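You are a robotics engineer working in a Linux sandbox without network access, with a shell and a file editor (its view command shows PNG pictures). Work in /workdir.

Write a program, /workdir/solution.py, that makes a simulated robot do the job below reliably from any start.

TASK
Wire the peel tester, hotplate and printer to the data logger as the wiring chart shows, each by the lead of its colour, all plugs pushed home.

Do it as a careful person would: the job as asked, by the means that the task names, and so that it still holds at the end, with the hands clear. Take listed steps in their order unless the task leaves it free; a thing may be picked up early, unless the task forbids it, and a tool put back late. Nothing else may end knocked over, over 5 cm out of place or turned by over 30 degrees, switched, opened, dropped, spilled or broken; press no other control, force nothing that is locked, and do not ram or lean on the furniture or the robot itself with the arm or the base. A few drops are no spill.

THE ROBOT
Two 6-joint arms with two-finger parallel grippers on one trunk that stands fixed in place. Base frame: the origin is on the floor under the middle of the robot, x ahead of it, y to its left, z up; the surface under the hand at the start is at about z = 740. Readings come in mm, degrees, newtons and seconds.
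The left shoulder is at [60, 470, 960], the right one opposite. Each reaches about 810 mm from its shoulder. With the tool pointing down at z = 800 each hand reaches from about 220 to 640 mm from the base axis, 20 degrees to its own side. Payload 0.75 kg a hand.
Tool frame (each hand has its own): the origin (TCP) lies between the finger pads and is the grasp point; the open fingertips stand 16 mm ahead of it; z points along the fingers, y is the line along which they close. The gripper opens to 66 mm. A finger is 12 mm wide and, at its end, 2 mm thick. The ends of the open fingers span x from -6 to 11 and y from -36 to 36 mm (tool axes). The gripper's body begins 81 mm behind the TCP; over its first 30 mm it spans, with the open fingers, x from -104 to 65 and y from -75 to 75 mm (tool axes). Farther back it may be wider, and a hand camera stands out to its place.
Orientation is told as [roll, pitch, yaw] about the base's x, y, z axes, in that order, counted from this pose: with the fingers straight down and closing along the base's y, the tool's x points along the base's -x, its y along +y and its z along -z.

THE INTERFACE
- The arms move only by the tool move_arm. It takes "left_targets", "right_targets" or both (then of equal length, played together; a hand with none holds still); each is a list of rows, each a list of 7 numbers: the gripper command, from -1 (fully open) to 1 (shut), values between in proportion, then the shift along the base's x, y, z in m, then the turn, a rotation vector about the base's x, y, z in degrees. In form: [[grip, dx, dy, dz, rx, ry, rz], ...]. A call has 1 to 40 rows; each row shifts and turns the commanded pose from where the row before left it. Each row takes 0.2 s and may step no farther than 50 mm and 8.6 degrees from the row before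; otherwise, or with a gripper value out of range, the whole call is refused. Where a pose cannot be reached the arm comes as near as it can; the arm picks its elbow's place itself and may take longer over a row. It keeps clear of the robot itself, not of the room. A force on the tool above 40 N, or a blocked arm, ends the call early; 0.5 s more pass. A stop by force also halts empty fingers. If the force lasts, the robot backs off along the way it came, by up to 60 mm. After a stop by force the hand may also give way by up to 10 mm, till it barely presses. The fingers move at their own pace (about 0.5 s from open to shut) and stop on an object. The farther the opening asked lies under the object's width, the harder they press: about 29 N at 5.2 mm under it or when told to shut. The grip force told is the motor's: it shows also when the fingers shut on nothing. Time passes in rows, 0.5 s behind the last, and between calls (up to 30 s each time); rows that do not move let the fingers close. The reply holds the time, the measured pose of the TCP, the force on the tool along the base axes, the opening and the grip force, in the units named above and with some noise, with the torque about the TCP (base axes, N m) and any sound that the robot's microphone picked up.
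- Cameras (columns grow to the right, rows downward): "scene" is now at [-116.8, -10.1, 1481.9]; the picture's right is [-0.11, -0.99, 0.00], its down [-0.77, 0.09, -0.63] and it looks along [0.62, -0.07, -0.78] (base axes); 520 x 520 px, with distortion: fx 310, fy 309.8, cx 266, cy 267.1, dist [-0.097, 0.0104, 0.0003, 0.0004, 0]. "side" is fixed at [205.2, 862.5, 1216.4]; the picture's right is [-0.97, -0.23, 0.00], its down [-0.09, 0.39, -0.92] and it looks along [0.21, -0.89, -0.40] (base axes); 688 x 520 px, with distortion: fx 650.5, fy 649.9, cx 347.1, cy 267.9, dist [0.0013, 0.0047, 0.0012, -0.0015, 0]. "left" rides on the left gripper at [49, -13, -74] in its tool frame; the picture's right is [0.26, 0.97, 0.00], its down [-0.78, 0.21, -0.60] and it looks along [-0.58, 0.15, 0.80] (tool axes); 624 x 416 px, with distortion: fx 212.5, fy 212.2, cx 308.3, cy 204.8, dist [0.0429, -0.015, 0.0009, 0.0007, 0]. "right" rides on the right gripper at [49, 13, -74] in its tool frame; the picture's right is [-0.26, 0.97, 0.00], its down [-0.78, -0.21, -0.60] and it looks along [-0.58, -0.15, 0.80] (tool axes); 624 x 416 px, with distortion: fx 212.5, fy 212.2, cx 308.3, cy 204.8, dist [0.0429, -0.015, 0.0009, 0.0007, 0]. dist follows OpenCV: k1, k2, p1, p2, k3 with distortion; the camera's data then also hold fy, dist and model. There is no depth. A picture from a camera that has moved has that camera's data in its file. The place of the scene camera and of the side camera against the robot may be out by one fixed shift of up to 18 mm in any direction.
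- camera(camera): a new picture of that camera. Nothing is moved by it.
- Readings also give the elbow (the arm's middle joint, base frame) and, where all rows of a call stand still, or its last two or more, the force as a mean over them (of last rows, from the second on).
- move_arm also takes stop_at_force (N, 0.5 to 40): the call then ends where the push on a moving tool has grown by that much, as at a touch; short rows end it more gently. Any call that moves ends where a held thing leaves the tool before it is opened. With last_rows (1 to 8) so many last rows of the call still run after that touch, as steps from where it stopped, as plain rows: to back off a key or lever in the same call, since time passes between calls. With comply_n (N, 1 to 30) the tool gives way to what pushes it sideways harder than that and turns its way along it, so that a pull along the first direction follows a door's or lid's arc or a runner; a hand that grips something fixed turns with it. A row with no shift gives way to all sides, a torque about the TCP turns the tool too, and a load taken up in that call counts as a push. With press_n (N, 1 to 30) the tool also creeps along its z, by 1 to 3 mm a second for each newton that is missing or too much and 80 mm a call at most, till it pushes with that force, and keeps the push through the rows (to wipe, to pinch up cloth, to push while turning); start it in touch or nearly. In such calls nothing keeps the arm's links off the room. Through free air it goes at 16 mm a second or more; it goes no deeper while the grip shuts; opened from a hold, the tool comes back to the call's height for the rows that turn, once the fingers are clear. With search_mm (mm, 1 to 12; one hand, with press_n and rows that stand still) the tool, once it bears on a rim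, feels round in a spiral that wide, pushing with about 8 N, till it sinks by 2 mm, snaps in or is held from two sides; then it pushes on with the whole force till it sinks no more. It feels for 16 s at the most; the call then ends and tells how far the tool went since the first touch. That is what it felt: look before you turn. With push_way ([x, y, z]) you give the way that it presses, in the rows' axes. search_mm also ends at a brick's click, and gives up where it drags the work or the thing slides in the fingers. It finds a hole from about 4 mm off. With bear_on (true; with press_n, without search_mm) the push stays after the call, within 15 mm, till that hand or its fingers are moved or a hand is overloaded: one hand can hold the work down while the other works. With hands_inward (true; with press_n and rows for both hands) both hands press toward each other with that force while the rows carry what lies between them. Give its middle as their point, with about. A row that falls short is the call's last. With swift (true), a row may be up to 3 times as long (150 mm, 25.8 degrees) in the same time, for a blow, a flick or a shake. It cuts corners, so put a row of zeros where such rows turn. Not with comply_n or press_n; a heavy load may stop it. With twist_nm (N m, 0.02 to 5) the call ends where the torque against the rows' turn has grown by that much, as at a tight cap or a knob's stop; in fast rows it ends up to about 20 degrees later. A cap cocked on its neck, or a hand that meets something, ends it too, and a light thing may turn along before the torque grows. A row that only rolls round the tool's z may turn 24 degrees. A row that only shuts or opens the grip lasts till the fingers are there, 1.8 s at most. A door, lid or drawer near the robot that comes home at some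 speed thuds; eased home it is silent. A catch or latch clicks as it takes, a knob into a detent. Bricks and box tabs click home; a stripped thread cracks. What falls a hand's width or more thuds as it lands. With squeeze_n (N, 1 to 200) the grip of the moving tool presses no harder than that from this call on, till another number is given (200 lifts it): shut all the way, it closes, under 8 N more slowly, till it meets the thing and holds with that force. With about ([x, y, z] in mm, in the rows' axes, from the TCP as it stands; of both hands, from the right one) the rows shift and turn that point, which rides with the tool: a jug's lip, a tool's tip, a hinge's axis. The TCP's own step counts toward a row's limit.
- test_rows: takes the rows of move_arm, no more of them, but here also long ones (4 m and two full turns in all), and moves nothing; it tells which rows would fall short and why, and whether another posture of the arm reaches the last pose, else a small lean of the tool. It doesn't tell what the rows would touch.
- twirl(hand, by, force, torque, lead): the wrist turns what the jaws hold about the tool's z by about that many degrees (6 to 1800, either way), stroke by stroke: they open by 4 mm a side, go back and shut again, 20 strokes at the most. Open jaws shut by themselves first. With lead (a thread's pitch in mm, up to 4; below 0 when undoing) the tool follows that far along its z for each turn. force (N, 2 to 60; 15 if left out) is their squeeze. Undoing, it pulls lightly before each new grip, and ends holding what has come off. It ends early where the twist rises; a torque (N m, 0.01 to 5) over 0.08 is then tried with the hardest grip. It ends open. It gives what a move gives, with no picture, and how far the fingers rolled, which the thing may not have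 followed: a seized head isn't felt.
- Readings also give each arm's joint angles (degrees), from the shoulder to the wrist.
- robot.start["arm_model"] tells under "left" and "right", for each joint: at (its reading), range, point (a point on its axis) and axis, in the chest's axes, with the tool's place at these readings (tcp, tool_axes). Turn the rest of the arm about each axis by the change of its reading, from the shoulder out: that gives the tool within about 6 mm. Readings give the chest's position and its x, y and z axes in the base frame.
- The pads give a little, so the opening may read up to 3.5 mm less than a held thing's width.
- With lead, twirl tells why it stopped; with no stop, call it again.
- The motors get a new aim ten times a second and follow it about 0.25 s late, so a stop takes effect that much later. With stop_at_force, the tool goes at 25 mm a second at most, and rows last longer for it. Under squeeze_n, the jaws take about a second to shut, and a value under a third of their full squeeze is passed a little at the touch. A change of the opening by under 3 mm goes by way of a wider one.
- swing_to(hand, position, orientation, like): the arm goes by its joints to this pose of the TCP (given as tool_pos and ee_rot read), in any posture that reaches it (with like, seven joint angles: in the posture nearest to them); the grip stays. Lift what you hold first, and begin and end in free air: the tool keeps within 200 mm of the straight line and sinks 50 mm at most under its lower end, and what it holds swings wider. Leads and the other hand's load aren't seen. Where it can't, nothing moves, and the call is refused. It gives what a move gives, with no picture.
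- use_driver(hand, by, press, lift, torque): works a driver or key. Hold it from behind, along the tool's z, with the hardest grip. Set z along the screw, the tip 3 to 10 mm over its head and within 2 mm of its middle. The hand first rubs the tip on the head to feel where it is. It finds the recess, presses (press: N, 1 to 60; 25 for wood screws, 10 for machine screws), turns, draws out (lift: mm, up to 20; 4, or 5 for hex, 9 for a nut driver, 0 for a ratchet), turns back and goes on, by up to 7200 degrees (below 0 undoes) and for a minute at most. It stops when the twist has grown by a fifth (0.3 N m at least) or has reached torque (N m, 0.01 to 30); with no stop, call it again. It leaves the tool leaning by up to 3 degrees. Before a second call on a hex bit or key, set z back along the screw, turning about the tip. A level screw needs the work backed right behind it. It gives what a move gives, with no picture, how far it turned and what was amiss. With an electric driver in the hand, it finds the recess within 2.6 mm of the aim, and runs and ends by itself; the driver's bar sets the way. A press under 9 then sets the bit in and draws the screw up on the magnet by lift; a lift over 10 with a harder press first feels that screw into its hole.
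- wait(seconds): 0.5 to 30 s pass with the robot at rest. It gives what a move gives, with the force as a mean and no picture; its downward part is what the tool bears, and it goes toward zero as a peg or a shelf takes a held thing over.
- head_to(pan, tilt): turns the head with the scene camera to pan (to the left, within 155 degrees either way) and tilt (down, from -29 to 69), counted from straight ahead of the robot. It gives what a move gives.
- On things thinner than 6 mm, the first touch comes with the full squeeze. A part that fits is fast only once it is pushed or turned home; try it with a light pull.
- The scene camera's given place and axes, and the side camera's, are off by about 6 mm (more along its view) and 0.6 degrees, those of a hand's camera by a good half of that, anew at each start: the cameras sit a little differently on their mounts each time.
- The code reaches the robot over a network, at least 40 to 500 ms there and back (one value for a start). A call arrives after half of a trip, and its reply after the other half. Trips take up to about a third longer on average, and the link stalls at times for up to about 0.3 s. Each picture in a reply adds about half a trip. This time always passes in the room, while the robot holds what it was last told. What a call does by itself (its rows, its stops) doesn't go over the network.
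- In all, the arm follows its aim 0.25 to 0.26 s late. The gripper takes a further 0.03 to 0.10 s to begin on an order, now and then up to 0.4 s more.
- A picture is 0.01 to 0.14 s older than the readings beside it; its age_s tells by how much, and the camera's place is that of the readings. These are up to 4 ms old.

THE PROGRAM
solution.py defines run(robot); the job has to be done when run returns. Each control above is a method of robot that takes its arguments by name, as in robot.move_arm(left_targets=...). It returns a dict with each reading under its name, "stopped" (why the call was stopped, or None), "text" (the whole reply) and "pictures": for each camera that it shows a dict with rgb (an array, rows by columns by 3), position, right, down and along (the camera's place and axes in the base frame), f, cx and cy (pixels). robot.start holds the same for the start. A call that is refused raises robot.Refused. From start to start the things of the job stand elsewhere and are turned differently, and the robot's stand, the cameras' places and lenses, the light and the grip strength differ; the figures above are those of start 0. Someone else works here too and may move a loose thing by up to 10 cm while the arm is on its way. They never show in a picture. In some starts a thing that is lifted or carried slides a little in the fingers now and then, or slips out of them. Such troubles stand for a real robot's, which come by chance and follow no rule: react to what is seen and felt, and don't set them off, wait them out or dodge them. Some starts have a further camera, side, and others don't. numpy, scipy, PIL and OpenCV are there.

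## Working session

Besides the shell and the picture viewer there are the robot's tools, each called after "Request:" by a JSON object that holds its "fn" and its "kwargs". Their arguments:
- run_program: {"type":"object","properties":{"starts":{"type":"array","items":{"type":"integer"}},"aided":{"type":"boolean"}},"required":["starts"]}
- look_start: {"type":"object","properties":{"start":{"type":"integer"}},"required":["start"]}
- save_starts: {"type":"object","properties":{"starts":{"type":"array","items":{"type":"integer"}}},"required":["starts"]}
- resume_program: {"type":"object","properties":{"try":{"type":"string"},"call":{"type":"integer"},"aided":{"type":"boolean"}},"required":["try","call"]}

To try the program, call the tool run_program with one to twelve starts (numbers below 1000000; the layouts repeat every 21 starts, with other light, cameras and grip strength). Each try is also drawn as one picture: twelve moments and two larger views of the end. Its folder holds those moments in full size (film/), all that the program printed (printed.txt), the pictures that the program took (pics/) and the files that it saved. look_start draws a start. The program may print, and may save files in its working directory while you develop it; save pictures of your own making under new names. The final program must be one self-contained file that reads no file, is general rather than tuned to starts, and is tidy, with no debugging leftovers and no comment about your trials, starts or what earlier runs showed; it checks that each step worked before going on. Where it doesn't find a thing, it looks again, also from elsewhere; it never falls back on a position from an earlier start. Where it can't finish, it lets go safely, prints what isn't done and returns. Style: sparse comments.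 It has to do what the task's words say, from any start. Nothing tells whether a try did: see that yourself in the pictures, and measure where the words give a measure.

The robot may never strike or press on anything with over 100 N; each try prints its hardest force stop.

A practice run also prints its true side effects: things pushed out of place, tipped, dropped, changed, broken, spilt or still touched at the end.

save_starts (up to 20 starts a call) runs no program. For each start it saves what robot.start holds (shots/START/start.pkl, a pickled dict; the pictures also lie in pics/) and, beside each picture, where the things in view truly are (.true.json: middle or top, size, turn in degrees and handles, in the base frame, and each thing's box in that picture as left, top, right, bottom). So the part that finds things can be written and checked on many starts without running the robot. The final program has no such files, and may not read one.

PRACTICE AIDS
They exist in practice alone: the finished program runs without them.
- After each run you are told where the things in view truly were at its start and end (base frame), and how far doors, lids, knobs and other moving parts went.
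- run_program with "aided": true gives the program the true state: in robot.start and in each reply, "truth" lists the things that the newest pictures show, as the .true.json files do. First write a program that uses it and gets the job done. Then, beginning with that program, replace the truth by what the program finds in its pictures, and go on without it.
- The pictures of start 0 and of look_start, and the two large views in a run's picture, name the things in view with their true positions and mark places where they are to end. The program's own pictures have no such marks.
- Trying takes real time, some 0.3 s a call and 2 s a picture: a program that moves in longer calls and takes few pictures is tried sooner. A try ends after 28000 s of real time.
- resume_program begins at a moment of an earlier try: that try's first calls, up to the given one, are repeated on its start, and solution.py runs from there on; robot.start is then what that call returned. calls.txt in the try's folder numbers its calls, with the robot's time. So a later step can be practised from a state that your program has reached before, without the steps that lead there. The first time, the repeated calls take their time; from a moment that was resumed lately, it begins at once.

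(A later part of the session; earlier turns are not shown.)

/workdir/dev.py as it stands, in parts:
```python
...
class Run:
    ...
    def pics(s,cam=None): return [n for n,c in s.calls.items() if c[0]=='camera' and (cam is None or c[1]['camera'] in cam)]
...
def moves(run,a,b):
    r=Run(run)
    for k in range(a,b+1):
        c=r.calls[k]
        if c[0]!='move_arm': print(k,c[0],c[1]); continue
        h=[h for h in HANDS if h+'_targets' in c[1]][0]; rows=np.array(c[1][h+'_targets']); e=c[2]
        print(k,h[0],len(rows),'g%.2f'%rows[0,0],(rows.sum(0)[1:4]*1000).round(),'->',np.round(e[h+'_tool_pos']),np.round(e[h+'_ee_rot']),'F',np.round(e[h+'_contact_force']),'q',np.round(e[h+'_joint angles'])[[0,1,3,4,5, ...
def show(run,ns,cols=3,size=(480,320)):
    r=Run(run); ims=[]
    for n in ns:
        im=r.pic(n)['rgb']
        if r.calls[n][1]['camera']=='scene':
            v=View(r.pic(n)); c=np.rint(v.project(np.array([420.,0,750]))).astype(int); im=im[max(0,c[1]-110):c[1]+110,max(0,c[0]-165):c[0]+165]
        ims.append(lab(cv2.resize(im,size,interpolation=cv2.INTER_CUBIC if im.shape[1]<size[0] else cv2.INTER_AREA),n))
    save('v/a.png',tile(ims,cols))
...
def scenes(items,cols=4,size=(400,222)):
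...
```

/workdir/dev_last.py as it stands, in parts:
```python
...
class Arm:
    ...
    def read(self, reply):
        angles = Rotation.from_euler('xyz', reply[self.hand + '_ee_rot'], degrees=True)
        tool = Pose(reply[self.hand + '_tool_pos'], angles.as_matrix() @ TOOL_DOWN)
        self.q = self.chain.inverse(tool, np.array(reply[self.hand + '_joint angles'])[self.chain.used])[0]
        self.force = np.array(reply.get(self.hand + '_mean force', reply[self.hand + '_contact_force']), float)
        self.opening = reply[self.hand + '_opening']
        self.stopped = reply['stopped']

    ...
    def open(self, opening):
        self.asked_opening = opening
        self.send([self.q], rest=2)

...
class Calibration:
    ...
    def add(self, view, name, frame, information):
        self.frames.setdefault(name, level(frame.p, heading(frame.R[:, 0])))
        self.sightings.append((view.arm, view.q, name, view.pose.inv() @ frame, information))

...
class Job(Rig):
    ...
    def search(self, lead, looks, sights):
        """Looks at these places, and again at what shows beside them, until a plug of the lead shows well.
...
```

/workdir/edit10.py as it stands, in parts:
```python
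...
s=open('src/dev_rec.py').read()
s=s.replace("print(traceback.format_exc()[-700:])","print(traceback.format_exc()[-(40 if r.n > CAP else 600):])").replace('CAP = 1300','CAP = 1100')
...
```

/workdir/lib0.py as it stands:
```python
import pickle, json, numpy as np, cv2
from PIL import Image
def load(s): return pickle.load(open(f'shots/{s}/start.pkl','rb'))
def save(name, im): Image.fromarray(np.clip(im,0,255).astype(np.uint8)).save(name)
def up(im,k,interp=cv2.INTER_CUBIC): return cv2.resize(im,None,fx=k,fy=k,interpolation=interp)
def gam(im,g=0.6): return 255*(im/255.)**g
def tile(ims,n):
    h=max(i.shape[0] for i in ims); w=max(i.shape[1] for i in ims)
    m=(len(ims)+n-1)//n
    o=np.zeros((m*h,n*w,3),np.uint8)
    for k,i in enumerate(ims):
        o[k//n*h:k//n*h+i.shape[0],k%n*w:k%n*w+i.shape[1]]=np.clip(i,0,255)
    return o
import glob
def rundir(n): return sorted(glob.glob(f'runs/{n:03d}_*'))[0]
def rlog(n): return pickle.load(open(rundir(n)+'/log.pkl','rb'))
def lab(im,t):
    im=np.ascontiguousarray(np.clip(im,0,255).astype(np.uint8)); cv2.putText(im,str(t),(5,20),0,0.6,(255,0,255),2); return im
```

```bash
cd /workdir && for r in 031_start216 034_start258 039_start321 033_start238 039_start322 031_start221 039_start326 039_start324 033_start240 038_start332; do echo == $r; ./lg $r | grep -E "put down|order|haul \[| way " | awk '/order/{if(!o)print; o=1; next} /way/{w=$0; next} {print w; print}' | head -14 | cut -c1-110; done; grep -n "^FRONT\|^TABLE\|^ROOM" src/*.py
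```

```text
== 031_start216
[47] order ['orange', 'yellow', 'black', 'red', 'blue', 'green']
[150] way left None [344.96 333.22 748.36] [ 0. -15. 0.]
[159] put down [343.86 -78.9 746. ] 0.00 None
[340] way right None [ 259.73 -263.24 747.04] [ -8. -15. 1.]
[350] put down [343.95 100.9 746. ] 45.00 None
== 034_start258
[47] order ['orange', 'yellow', 'black', 'red', 'blue', 'green']
[148] way left None [347.18 332.77 746.95] [ 0. -15. 0.]
[155] put down [364.08 -59.31 746. ] 0.00 None
[348] way right None [ 259.98 -263.4 746.36] [ -8. -15. 1.]
[357] put down [344.09 101.09 746. ] 45.00 None
== 039_start321
[48] order ['orange', 'yellow', 'black', 'red', 'blue', 'green']
[115] way left None [347.17 334.23 746.39] [ 0. -15. 0.]
[123] put down [424.78 -58.82 746. ] -45.00 {}
[162] way left CH 3 [315.85 221.02 746.26] [ 6. -22. -1.]
[172] put down [384.95 121.31 746. ] 90.00 {}
[367] way right None [ 300.33 -261.3 746.77] [ 0. -15. 0.]
[375] put down [304.26 121.63 746. ] 45.00 {}
[383] way left TRAVEL [305.13 119.88 746.99] [ 0. -15. 0.]
[442] haul [261.32 239.36 746. ] [107.3 169.86 0. ]
[647] way left CH 1 [225.31 550.64 746.47] [ 24. -22. -5.]
[666] put down [424.36 201.48 746. ] -45.00 {'curl': 0, 'root': [225.31, 550.64, 746.47]}
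[863] way left None [231.98 260.39 746.36] [ 41. 12. 173.]
[870] put down [423.97 -98.61 746. ] -45.00 {'curl': 0, 'root': [231.98, 260.39, 746.36]}
[878] way left CH 1 [423.76 -96.1 746.74] [ 0. -29. 0.]
== 033_start238
[49] order ['black', 'blue', 'yellow', 'orange', 'red', 'green']
[149] way left TRAVEL [ 339.36 -116.74 746.46] [ 0. -22. 0.]
[161] put down [298.25 -59.84 746. ] -90.00 None
[237] way left None [303.07 411.49 747.66] [ 0. -15. 0.]
[245] put down [318.34 -79.82 746. ] 0.00 None
[319] way right None [ 490. -257.7 746.28] [ 8. -3. -0.]
[328] put down [ 398.67 -259.6 746.5 ] -90.00 None
== 039_start322
[48] order ['black', 'blue', 'yellow', 'orange', 'red', 'green']
[385] way left None [320.21 463.27 747.28] [ 0. -15. 0.]
[393] put down [299.25 -80.64 746. ] 0.00 {}
== 031_start221
[50] order ['black', 'blue', 'orange', 'green', 'yellow', 'red']
[121] way left TRAVEL [ 278.76 -179.71 746.69] [ -6. -29. 2.]
[132] put down [387.36 -19.38 746. ] -45.00 None
[224] way right OUT 2 [ 446.33 -320.29 746.61] [ 0. -22. 0.]
[235] put down [ 367.81 -298.95 746.5 ] -45.00 None
[408] way left None [294.72 282.26 746.88] [ 0. -15. 0.]
[417] put down [386.55 -79.35 746. ] -45.00 None
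== 039_start326
[51] order ['black', 'blue', 'orange', 'green', 'yellow', 'red']
[126] way left CH 1 [ 279. -177.96 746.34] [ -6. -29. 2.]
[140] put down [367.17 -18. 746. ] -45.00 {}
[345] way left CH 3 [232.01 241.79 746.4 ] [ -6. -36. 2.]
[357] put down [305.55 241.84 746. ] 90.00 {}
[365] way left CH 3 [303.42 241.5 747.16] [ 0. -22. 0.]
[444] haul [255.27 49.28 746. ] [ 115.93 -109.35 0. ]
[365] way left CH 3 [303.42 241.5 747.16] [ 0. -22. 0.]
[478] haul [255.71 4.1 746. ] [114.16 170.65 0. ]
[488] way right PROBE [484.32 60.36 747.91] [ 23. -29. -6.]
[502] put down [347.41 -97.99 746. ] -45.00 {}
[623] way left LOAD [357.51 300.3 746.65] [ 0. -15. 0.]
[1016] haul [270.92 0.71 746. ] [ 99.08 170.6 0. ]
[1036] way right CH 3 [ 456.49 -146.16 745.99] [ 0. -43. 0.]
== 039_start324
[51] order ['yellow', 'black', 'blue', 'orange', 'red', 'green']
[115] way left None [382.09 243.14 746.56] [ 0. -15. 0.]
[126] put down [301.65 -99.79 746. ] -45.00 {}
[115] way left None [382.09 243.14 746.56] [ 0. -15. 0.]
[163] haul [327.06 -28.11 746. ] [ 38.75 -170.29 0. ]
[170] way right PROBE [ 234.15 -106.23 747.53] [ 0. -29. 0.]
[183] put down [362.53 19.76 746. ] 45.00 {}
[295] way right None [ 388.54 -271.32 745.99] [ 0. -15. 0.]
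[304] put down [342.8 60.14 746. ] -135.00 {}
[342] way right None [ 366.73 -289.74 746.66] [ 0. -15. 0.]
[349] put down [422.8 59.54 746. ] 45.00 {}
[459] way right HEATER [ 441.78 -279.69 746.06] [ 0. -15. 0.]
[469] put down [ 360.5 -239.92 746.5 ] -90.00 {}
== 033_start240
[50] order ['yellow', 'blue', 'black', 'orange', 'red', 'green']
[88] way left None [381.99 241.82 746.58] [ 0. -15. 0.]
[98] put down [ 301.04 -120.6 746. ] -45.00 None
[111] way right PROBE [323.74 -87.36 746.48] [ 0. -15. 0.]
[123] put down [ 300.88 -140.6 746. ] -45.00 None
[168] way right None [ 326.49 -237.85 747.01] [ 0. -3. 0.]
[175] put down [302.58 79.44 746. ] 45.00 None
[390] way right OUT 2 [ 475.42 -319.61 745.9 ] [ 12. -22. -2.]
[401] put down [ 359.15 -320.51 746.5 ] -90.00 None
== 038_start332
[45] order ['yellow', 'black', 'blue', 'red', 'orange', 'green']
[48] way left None [250.94 221.5 745.75] [ 8. -15. -1.]
[58] put down [ 290.47 -125.58 746. ] -45.00 {}
[66] way right PROBE [ 290.23 -125.22 747.47] [ 0. -15. 0.]
[158] haul [ 269.17 -148.93 746. ] [ 41.53 -170.71 0. ]
[233] way left MOTOR [391.99 227.14 745.81] [ 0. -15. 0.]
[331] put down [334.84 193.58 746.5 ] 0.00 {}
[411] way right None [ 351.27 -354.14 747.05] [ 0. -15. 0.]
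[419] put down [313.07 73.96 746. ] 0.00 {}
[638] way right DATA [ 359.46 -342.77 748.26] [ 0. -15. 0.]
[687] put down [290.55 -85.62 746. ] -90.00 {'curl': 0, 'root': [440.73, 261.76, 786.59]}
[727] way None None [460.24 89.29 747.39] None
[735] put down [312.14 14.17 746. ] -45.00 {}
[744] way None None [457.2 108.61 746.44] None
src/p1_geom.py:15:TABLE, FRONT = 740., 222.  # the table's height and its front edge
src/p3_arm.py:17:ROOM = ((-1e3, 1e3, 690, 1e3, 0, 2e3), (-1e3, 1e3, -1e3, -690, 0, 2e3), (-1e3, 181, -1e3, 1e3, 0, 915))
```

```bash
cd /workdir && cat > ho.py <<'EOF'
exec(open('/workdir/dev.py').read())
import re
items=[]
for pat in sys.argv[1:]:
  for d in sorted(glob.glob('runs/%s*'%pat)):
    L=open(d+'/log.txt').read().split('\n'); cur=None; seen=set()
    r=None
    for l in L:
        m=re.match(r'\[(\d+)\] +(\S+) ?(.*)',l)
        if not m: continue
        n,k,t=int(m[1]),m[2],m[3]
        if k=='checkpoint' and not t.startswith(('insert','check')):
            c=t.split()[0]; cur=(n,c) if t.count("'")==4 and c not in seen else None; seen.add(c)
        elif k=='way': w=t
        elif k=='put' and cur:
            p=np.array(re.search(r'\[(.*?)\]',w)[1].split(),float); s=np.array(re.search(r'\[(.*?)\]',t)[1].split(),float)
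            h=float(t.split(']')[1].split()[0])
            if p[0]<335:
                r=r or Run(d[5:]); S=r.pics(('scene',)); nxt=min(k for k in S if k>n)
                print(d[5:],'L%d'%(int(d.split('start')[1])%21),cur,p[:2].round(),'->',s[:2].round(),h); items.append((d[5:],[nxt]))
            cur=None
scenes(items,cols=5,size=(360,200))
EOF
python3 ho.py 031 033 034 038 039
```

```text
031_start210 L0 (47, 'blue') [ 267. -363.] -> [358. -38.] 0.0
031_start216 L6 (336, 'blue') [ 260. -263.] -> [344. 101.] 45.0
031_start221 L11 (114, 'blue') [ 279. -180.] -> [387. -19.] -45.0
031_start229 L19 (133, 'blue') [ 281. -339.] -> [337. 105.] 45.0
033_start232 L1 (137, 'blue') [ 273. -288.] -> [304. 100.] 45.0
033_start235 L4 (48, 'blue') [ 290. -220.] -> [419.  29.] 0.0
033_start240 L9 (162, 'blue') [ 326. -238.] -> [303.  79.] 45.0
033_start241 L10 (146, 'blue') [ 287. -329.] -> [303.  51.] 0.0
033_start243 L12 (113, 'blue') [ 305. -229.] -> [347. 105.] 45.0
034_start244 L13 (208, 'blue') [ 268. -349.] -> [362.  59.] 0.0
034_start247 L16 (45, 'blue') [ 278. -229.] -> [405.  44.] 0.0
034_start248 L17 (365, 'blue') [ 330. -425.] -> [352.  74.] 0.0
034_start249 L18 (119, 'blue') [ 326. -221.] -> [424.  22.] 0.0
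034_start250 L19 (161, 'blue') [ 280. -341.] -> [337. 103.] 45.0
034_start252 L0 (47, 'blue') [ 266. -364.] -> [358. -39.] 0.0
034_start252 L0 (318, 'yellow') [260. 254.] -> [417.  21.] 0.0
034_start257 L5 (354, 'yellow') [240. 434.] -> [335. 451.] 45.0
034_start258 L6 (344, 'blue') [ 260. -263.] -> [344. 101.] 45.0
038_start315 L0 (50, 'blue') [ 307. -355.] -> [378.  63.] 0.0
038_start316 L1 (220, 'blue') [ 273. -288.] -> [344.  99.] 45.0
038_start318 L3 (211, 'blue') [ 333. -212.] -> [368.  81.] 45.0
038_start319 L4 (45, 'blue') [ 289. -221.] -> [418.  29.] 0.0
038_start323 L8 (394, 'yellow') [264. 366.] -> [321. -90.] -45.0
038_start328 L13 (276, 'blue') [ 309. -343.] -> [362.  60.] 0.0
038_start330 L15 (458, 'yellow') [306. 369.] -> [363. -69.] 0.0
038_start331 L16 (45, 'blue') [ 310. -261.] -> [405.  66.] 45.0
038_start332 L17 (45, 'yellow') [251. 222.] -> [ 290. -126.] -45.0
038_start335 L20 (126, 'yellow') [293. 395.] -> [399. -59.] -45.0
038_start335 L20 (506, 'green') [313.  21.] -> [378.  41.] -90.0
039_start320 L5 (440, 'yellow') [278. 428.] -> [310. -89.] 0.0
039_start321 L6 (364, 'blue') [ 300. -261.] -> [304. 122.] 45.0
039_start322 L7 (382, 'yellow') [320. 463.] -> [299. -81.] 0.0
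039_start325 L10 (189, 'blue') [ 327. -323.] -> [362.  73.] 0.0
039_start326 L11 (118, 'blue') [ 279. -178.] -> [367. -18.] -45.0
039_start326 L11 (342, 'yellow') [232. 242.] -> [306. 242.] 90.0
039_start327 L12 (48, 'blue') [ 306. -228.] -> [327. 105.] 45.0
039_start333 L18 (122, 'blue') [ 325. -221.] -> [403.  41.] 0.0
039_start333 L18 (274, 'yellow') [306. 349.] -> [363. -59.] 0.0
039_start334 L19 (153, 'blue') [ 319. -332.] -> [337. 105.] 45.0
039_start337 L1 (327, 'blue') [ 273. -289.] -> [345.  99.] 45.0
039_start352 L16 (48, 'blue') [ 309. -262.] -> [305. 126.] 45.0
039_start356 L20 (145, 'yellow') [293. 396.] -> [398. -79.] -45.0
039_start356 L20 (467, 'green') [325.   0.] -> [378.  21.] -90.0Traceback (most recent call last):
  File "/workdir/ho.py", line 22, in <module>
    scenes(items,cols=5,size=(360,200))
    ~~~~~~^^^^^^^^^^^^^^^^^^^^^^^^^^^^^
  File "<string>", line 43, in scenes
  File "<string>", line 11, in pic
IndexError: list index out of range
```

View /workdir/v/a.png

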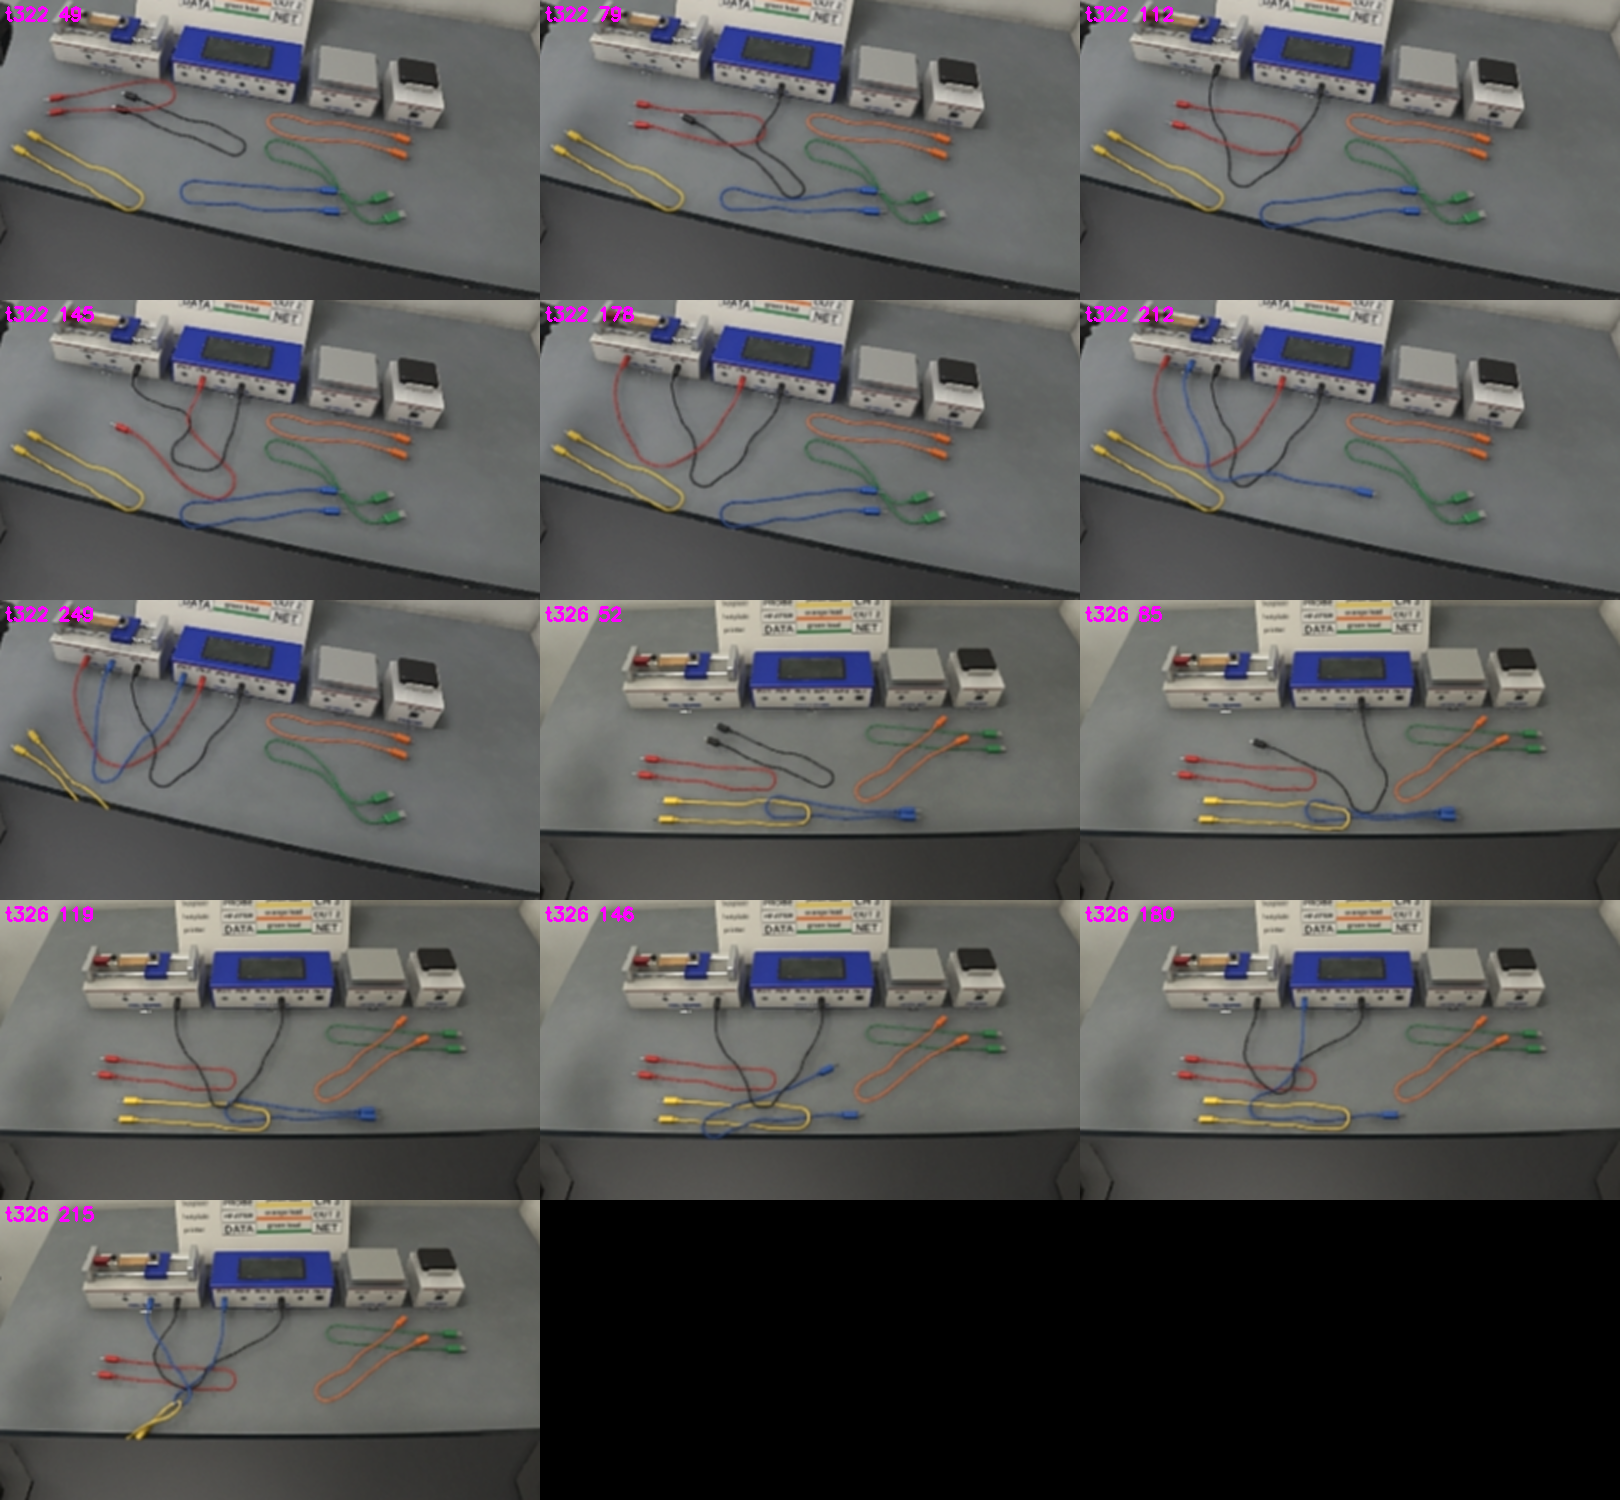

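```bash
cd /workdir && df -h . | tail -1; for r in 031 033 034 035 038 039; do echo $r $(ls runs/$r*/pics/*.png 2>/dev/null | wc -l); done; python3 ho.py 038 039 > /dev/null
```

```text
/dev/vda        252G   17G   66G  20% /
031 0
033 0
034 0
035 3098
038 1707
039 2393
```

View /workdir/v/a.png

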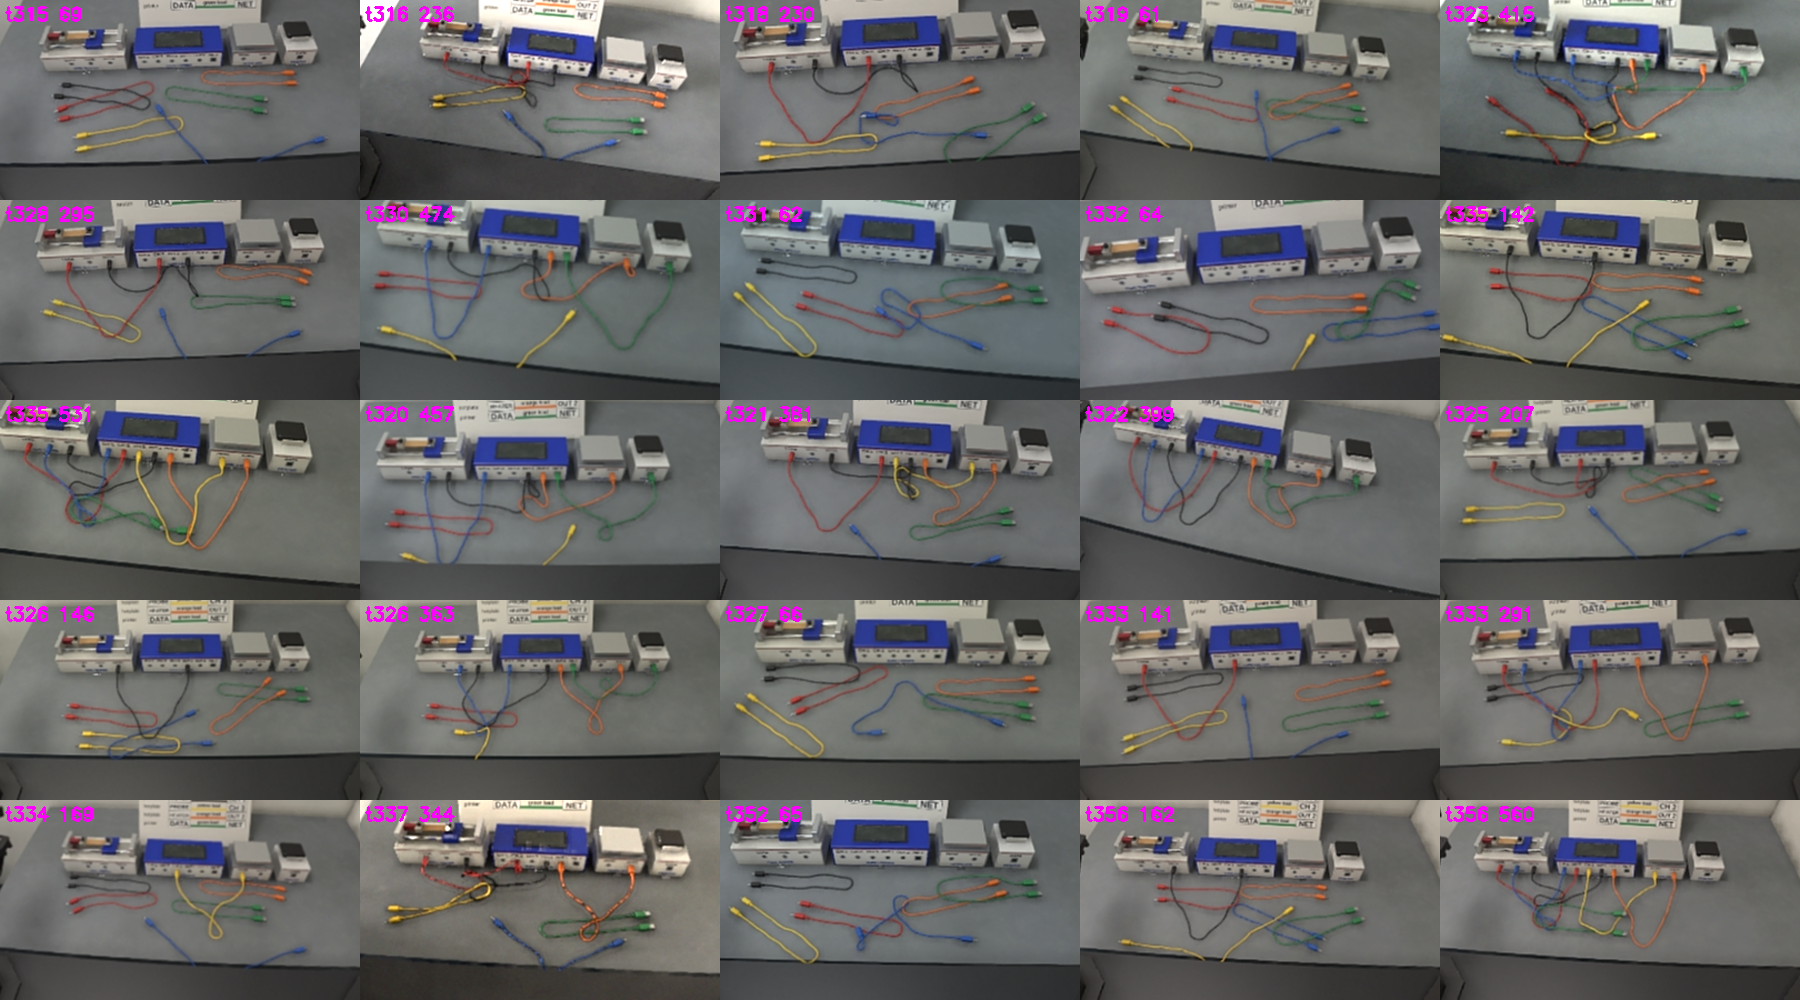

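```bash
cd /workdir && cat q2.py; python3 q2.py 025 026 031 033 034 038 039 2>&1 | tail -190 | cut -c1-120 | awk 'NR>0' > /tmp/q2.txt; wc -l /tmp/q2.txt; tail -25 /tmp/q2.txt; grep -n "def table_grid" -A8 src/*.py
```

```text
import re,glob,sys,collections,numpy as np
res=collections.defaultdict(list)
for f in sorted(sum((glob.glob('runs/%s*/log.txt'%p) for p in sys.argv[1:]),[])):
    L=open(f).read().replace('array(','').replace('np.float64(','').replace('np.float32(','').splitlines()
    cur=None; info={}
    for l in L:
        m=re.match(r'\[\d+\] +(\S+) ?(.*)',l)
        if not m: continue
        k,t=m.groups()
        if k=='checkpoint' and t.split()[0] not in('insert',):
            cur=t.split()[0]; d=info.setdefault(cur,dict(n=0,pair=None,first=None,sock=None,hand=0,pin=0)); d['n']+=1
        elif k=='plugs' and d['n']==1:
            ps=re.findall(r'\(\[([^\]]*)\]\), \[([^\]]*)\]\), ([-\d.]+)',t)
            ps=[(np.array(a.split(','),float),np.array(b.split(','),float)) for a,b,c in ps if float(c)>0.6]
            if len(ps)>=2: d['pair']=ps[:2]
        elif k=='way':
            if d['n']==1: d['first']=np.array(re.search(r'\[(.*?)\]',t)[1].split(),float)
        elif k=='pinch': d['pin']+=1
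        elif k=='push' and 'True' in t and not d['sock']: d['sock']=re.match(r'\w+ ([A-Z]+(?: \d(?= \d))?)',t)[1]
    for c,d in info.items():
        if c=='check' or d['first'] is None: continue
        if d['pair'] is None: key='?'
        else:
            a,b=sorted(d['pair'],key=lambda p:np.linalg.norm(p[0]-d['first']))
            key=('F' if a[0][0]>b[0][0] else 'N')+('<' if a[1][2]>0 else '>')
        res[c,key,str(d['sock'])].append('%d%s'%(d['n'],'p'*min(d['pin'],1)))
for k in sorted(res): print(*k,':',' '.join(res[k]))
34 /tmp/q2.txt
blue F> TRAVEL : 3 5p 3 3 3 3 3 3 3 6p 6p 19p 2 6 3 3
blue N> CH 1 : 6p 7p 4 7p 4 5 3p 3 3 4 3 6p 3 3 5p 3 4p 3 3p 4 4 3 2 4 3 5p 6p 3p 3 4p 3p
green ? DATA : 2 7p
green ? NET : 2 3 2 2 2 2 5p 3p 4p 3 4p 4p
green F> DATA : 2 6p 4p 3p 8p 6p
green F> NET : 2 2 2 2 2 2 2 3 2 2 2 2 2 2 2 2 2 2 2 2 2 5p 2 2 2 2 2 2 3p 2
green N> DATA : 3p 2 3p 2 15p 2 2 2 3p 3 2 3p 3p 3p 2
green N> NET : 22p 7p
orange ? OUT 2 : 7p 2 4p 12p 2 2
orange F> HEATER : 2 2 3 3
orange F> OUT 2 : 3p 2 2 3 2 2 2 2 2 2 3p 2 2 2 3 2 2 3 2 2 2 4p 2 4p 2 2 2 3p 2 2 2 6p 2 3p
orange N> HEATER : 5p 2 11p 2 4p 2 3p 3 2 3 3 3 3p 2 2 2 2 3p 3 4p
orange N> OUT 2 : 2 8p 6p
red ? CH 2 : 2 2 2 3p 7p 3p 2 4p 4p
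red ? LOAD : 6p
red F< CH 2 : 2 3p 2 2 2 2 2 2 2 2 3p 2 2 2 7p 2 2 2 2 2 2 2 2 2 2 2 2 2 2 2 2 2 2 2 2 2 2 2 2 2 2 2 2
red F< LOAD : 2 2 3
red N< CH 2 : 4p 3 3p
red N< LOAD : 3 2 2 2 7p 9p 3p 2
yellow ? CH 3 : 3p 3 6 3 13p 6p
yellow F< CH 3 : 3 6p 4p 7p 3
yellow F< None : 6
yellow F< PROBE : 3 5 12p 3 4p 6p 4p 7p 3 4p 3 3 4p 3 3 3
yellow N< CH 3 : 4p 4p 3 3 3 3 3 5p 3 3 3 2 3 3 4p 3 3 3 4p 4p 4p 3 5 4p 3 3 6p 3 5p 4p 3 3 4 3 4 3 4p
yellow N< PROBE : 5p 3p
src/p4_plug.py:29:def table_grid(row, step, height=0.):
src/p4_plug.py-30-    """Points over the table in front of the row of instruments."""
src/p4_plug.py-31-    x, y = np.meshgrid(np.arange(-330, 20, step), np.arange(-620, 620, step), indexing='ij')
src/p4_plug.py-32-    return row @ np.stack([x, y, np.full(x.shape, TABLE + height - row.p[2])], -1)
src/p4_plug.py-33-
src/p4_plug.py-34-
src/p4_plug.py-35-def balanced(view, row):
src/p4_plug.py-36-    """The picture in units of the table's grey."""
src/p4_plug.py-37-    uv = view.project(table_grid(row, 6)[7:-5])
```

```bash
cd /workdir && ./lg 039_start321 | awk -F'[][]' '$2>=410 && $2<=545' | grep -v "plugs.*\[\]$" | cut -c1-170; python3 -c "
exec(open('dev.py').read())
r=Run('039_start321'); print([n for n in r.pics() if 424<=n<=545])
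moves('039_start321',436,446); moves('039_start321',470,478)
"; grep -n "def best_strand" -B1 -A32 src/p4_plug.py
```

```text
[410] checkpoint blue ['CH 1']
[414] plugs [332. 256. 747.] [([228.9, 303.1, 747. ], [ 3., 2., -93.], 0.32))]
[427] plugs [262. 254. 747.] [([280.2, 248.5, 744.8], [-6., 1., 1.], 0.1)), ([320.2, 250.3, 745.2], [ -5., -5., -171.], -0.02)), ([428.3, 258.7, 746.4], [-9., -1., 1.], -
[429] plugs [502. 281. 747.] [([491.3, 256.9, 744.8], [ 4., 0., 173.], 0.09))]
[431] plugs [394. 264. 747.] [([514.8, 271.6, 746. ], [ 0., 0., 180.], -0.36))]
[431] overhang 0.4981185 [245.42 247.7 742. ]
[435] drag [15. 16. 17. 18. 19. 22. 23. 23. 23. 24. 27. 34. 37. 33. 37. 39. 35. 32. 34.]
[439] down [-0.08 1.91 0.29] 20.00 0.85 [-2.8 2.7 4.4]
[442] pinch 2 -12.00 2.00
[442] haul [261.32 239.36 746. ] [107.3 169.86 0. ]
[449] plugs [452. 299. 747.] [([235.6, 337.8, 746.2], [ -0., -0., -42.], -0.1))]
[464] overhang 0.47102457 [245.56 357.7 742. ]
[468] drag [19. 20. 21. 22. 23. 22. 22. 25. 24. 24. 25. 26. 27. 28. 29. 30. 31. 32. 34.]
[472] down [-1.12 0.49 0.45] 20.00 1.18 [-1.8 3.9 5.6]
[475] pinch 0 0.00 0.00
[475] TROUBLE the fingers did not get the blue lead alone
[479] checkpoint blue ['CH 1']
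[484] plugs [452. 299. 747.] [([229.4, 345.7, 745.6], [ 9., -16., -59.], -0.05))]
[486] plugs [409. 309. 747.] [([230.4, 343.3, 746.5], [ 2., 1., -94.], 0.13))]
[498] plugs [291. 352. 747.] [([257.5, 350.9, 745.9], [ 1., 0., 172.], 0.14))]
[498] overhang 0.48889428 [245.56 355.7 742. ]
[502] drag [22. 24. 20. 22. 21. 21. 22. 24. 23. 24. 25. 26. 27. 28. 29. 30. 31. 32. 34.]
[507] down [-1.16 -0.06 0.15] 20.00 1.18 [-1.8 0.6 2.4]
[510] pinch 2 0.00 0.10
[510] TROUBLE the fingers did not get the blue lead alone
[512] checkpoint blue ['CH 1']
[516] plugs [452. 299. 747.] [([229.2, 343.7, 745.2], [ 3., -14., -62.], -0.43))]
[518] plugs [411. 309. 747.] [([230.3, 345.9, 746.6], [ 4., 1., -96.], 0.11))]
[524] plugs [452. 299. 747.] [([404.7, 286.1, 744.5], [ 2., -5., 149.], 0.05))]
[528] plugs [289. 352. 747.] [([257.7, 350.6, 746.1], [ 0., -0., 173.], 0.14))]
[530] overhang 0.48178068 [245.56 355.7 742. ]
[534] drag [22. 30. 26. 28. 21. 21. 22. 23. 23. 24. 25. 26. 27. 28. 29. 30. 31. 32. 34.]
[539] down [ 2.19 -1.17 0.07] 20.00 0.38 [-3.7 1.9 4.4]
[540] pinch 5 0.00 0.00
[540] TROUBLE the fingers did not get the blue lead alone
[542] checkpoint blue ['CH 1']
[425, 427, 429, 431, 433, 435, 437, 447, 449, 451, 454, 456, 458, 460, 462, 464, 466, 468, 470, 482, 484, 486, 488, 490, 492, 494, 496, 498, 500, 502, 504, 514, 516, 518, 520, 522, 524, 526, 528, 530, 532, 534, 536, 545]
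436 l 31 g0.09 [-22. -20. -19.] -> [263. 241. 794.] [ -10.  -16. -175.] F [ 4. -3. -2.] q [  45.   23.  117.    7.   58. -136.] 29.8  
437 camera {'camera': 'left'}
438 l 4 g0.39 [ -2.  15. -30.] -> [264. 254. 770.] [  -8.  -16. -175.] F [ 0. -1.  2.] q [  43.   25.  120.    7.   52. -138.] 20.2  
439 l 6 g0.39 [ 2. -8. -8.] -> [263. 250. 760.] [  -8.  -15. -175.] F [-3.  3.  4.] q [  44.   27.  120.    7.   50. -138.] 19.8  
440 l 2 g0.70 [0. 0. 0.] -> [263. 250. 759.] [  -8.  -15. -175.] F [-4.  3.  3.] q [  44.   27.  120.    7.   50. -138.] 9.1  
441 l 2 g0.70 [0. 6. 7.] -> [263. 252. 761.] [  -8.  -15. -176.] F [ 3. -3. -3.] q [  44.   26.  120.    7.   50. -138.] 9.4  
442 l 2 g1.00 [0. 0. 0.] -> [262. 253. 761.] [  -8.  -15. -176.] F [ 3. -3. -0.] q [  44.   26.  120.    7.   50. -138.] 2.0  
443 l 22 g1.00 [ 91. 165.  -0.] -> [356. 416. 767.] [  -9.  -15. -124.] F [2. 0. 2.] q [   5.   25.  121.   11.   50. -128.] 2.0  
444 l 2 g0.61 [0. 0. 0.] -> [356. 416. 767.] [  -9.  -15. -124.] F [0. 0. 1.] q [   5.   25.  121.   11.   50. -128.] 12.9  
445 l 4 g0.61 [16.  4. 59.] -> [365. 420. 817.] [  -8.  -15. -123.] F [-0.  0. -3.] q [   4.   18.  118.   10.   58. -127.] 12.9  
446 l 18 g0.61 [-55.  71. 139.] -> [320. 489. 962.] [ 2.  2. -4.] F [ 4. -0.  1.] q [ -3. -14. 124.  -2.  72.  -6.] 12.9  
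470 camera {'camera': 'left'}
471 l 3 g0.39 [ -4.   2. -27.] -> [246. 339. 772.] [ 17. -15. 122.] F [ 1. -0.  2.] q [ 28.  20. 132.  10.  49. 144.] 20.0  
472 l 6 g0.39 [ 8. -5. -9.] -> [250. 338. 761.] [ 17. -14. 122.] F [-2.  4.  6.] q [ 28.  22. 132.  11.  47. 144.] 20.0  
473 l 2 g0.70 [0. 0. 0.] -> [250. 337. 761.] [ 17. -14. 122.] F [-2.  1.  1.] q [ 28.  22. 132.  11.  47. 143.] 10.1  
474 l 2 g0.70 [-8.  5. -1.] -> [247. 339. 760.] [ 17. -14. 122.] F [1. 0. 1.] q [ 28.  22. 132.  11.  47. 143.] 10.1  
475 l 2 g1.00 [0. 0. 0.] -> [247. 339. 760.] [ 17. -14. 122.] F [ 1. -0.  1.] q [ 28.  22. 132.  11.  47. 143.] 0.0  
476 l 2 g0.67 [0. 0. 0.] -> [246. 339. 760.] [ 17. -14. 122.] F [ 1. -0.  0.] q [ 28.  22. 133.  11.  47. 143.] 10.9  
477 l 4 g0.67 [20. -3. 56.] -> [260. 339. 810.] [ 16. -14. 122.] F [-0. -1. -3.] q [ 27.  14. 130.   9.  57. 146.] 10.9  
478 r 2 g0.01 [0. 0. 0.] -> [ 316. -493.  982.] [-3. -0.  3.] F [-0. -1. -0.] q [ -3. -17. 123.  -3.  74.  -5.] 32.8  
246-
247:def best_strand(view, frames):
248-    """The frame behind which a lead shows best, if there is one."""
249-    behind = lattice(range(-20, -3, 2), (0, -6, 6), (-3,))
250-    uv = view.project(np.array([frame @ behind for frame in frames]))
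251-    signal = (np.minimum(view.at(uv, view.signal), 1) * view.at(uv, view.free)).reshape(len(frames), -1, 3)
252-    scores = signal.mean(1) @ [1, -0.5, -0.5]
253-    return frames[scores.argmax()] if scores.max() > 0.15 else None
254-
255-
256-def trace_lead(view, start):
257-    """Level frames along the lead behind start, each pointing toward it."""
258-    frames = [lying(start, 'jack')]
259-    for _ in range(18):
260-        frame = best_strand(view, [frames[-1].nudged([0, 0, 0, 0, 0, a]) for a in range(-20, 21, 4)])
261-        if frame is None:
262-            break
263-        frames.append(frame @ Pose([-8, 0, 0]))
264-    return frames
```

```bash
cd /workdir && python3 -c "
exec(open('dev.py').read())
show('039_start321',[433,435,437,466,468,470],cols=3,size=(540,360))
"
```

```text
(no output)
```

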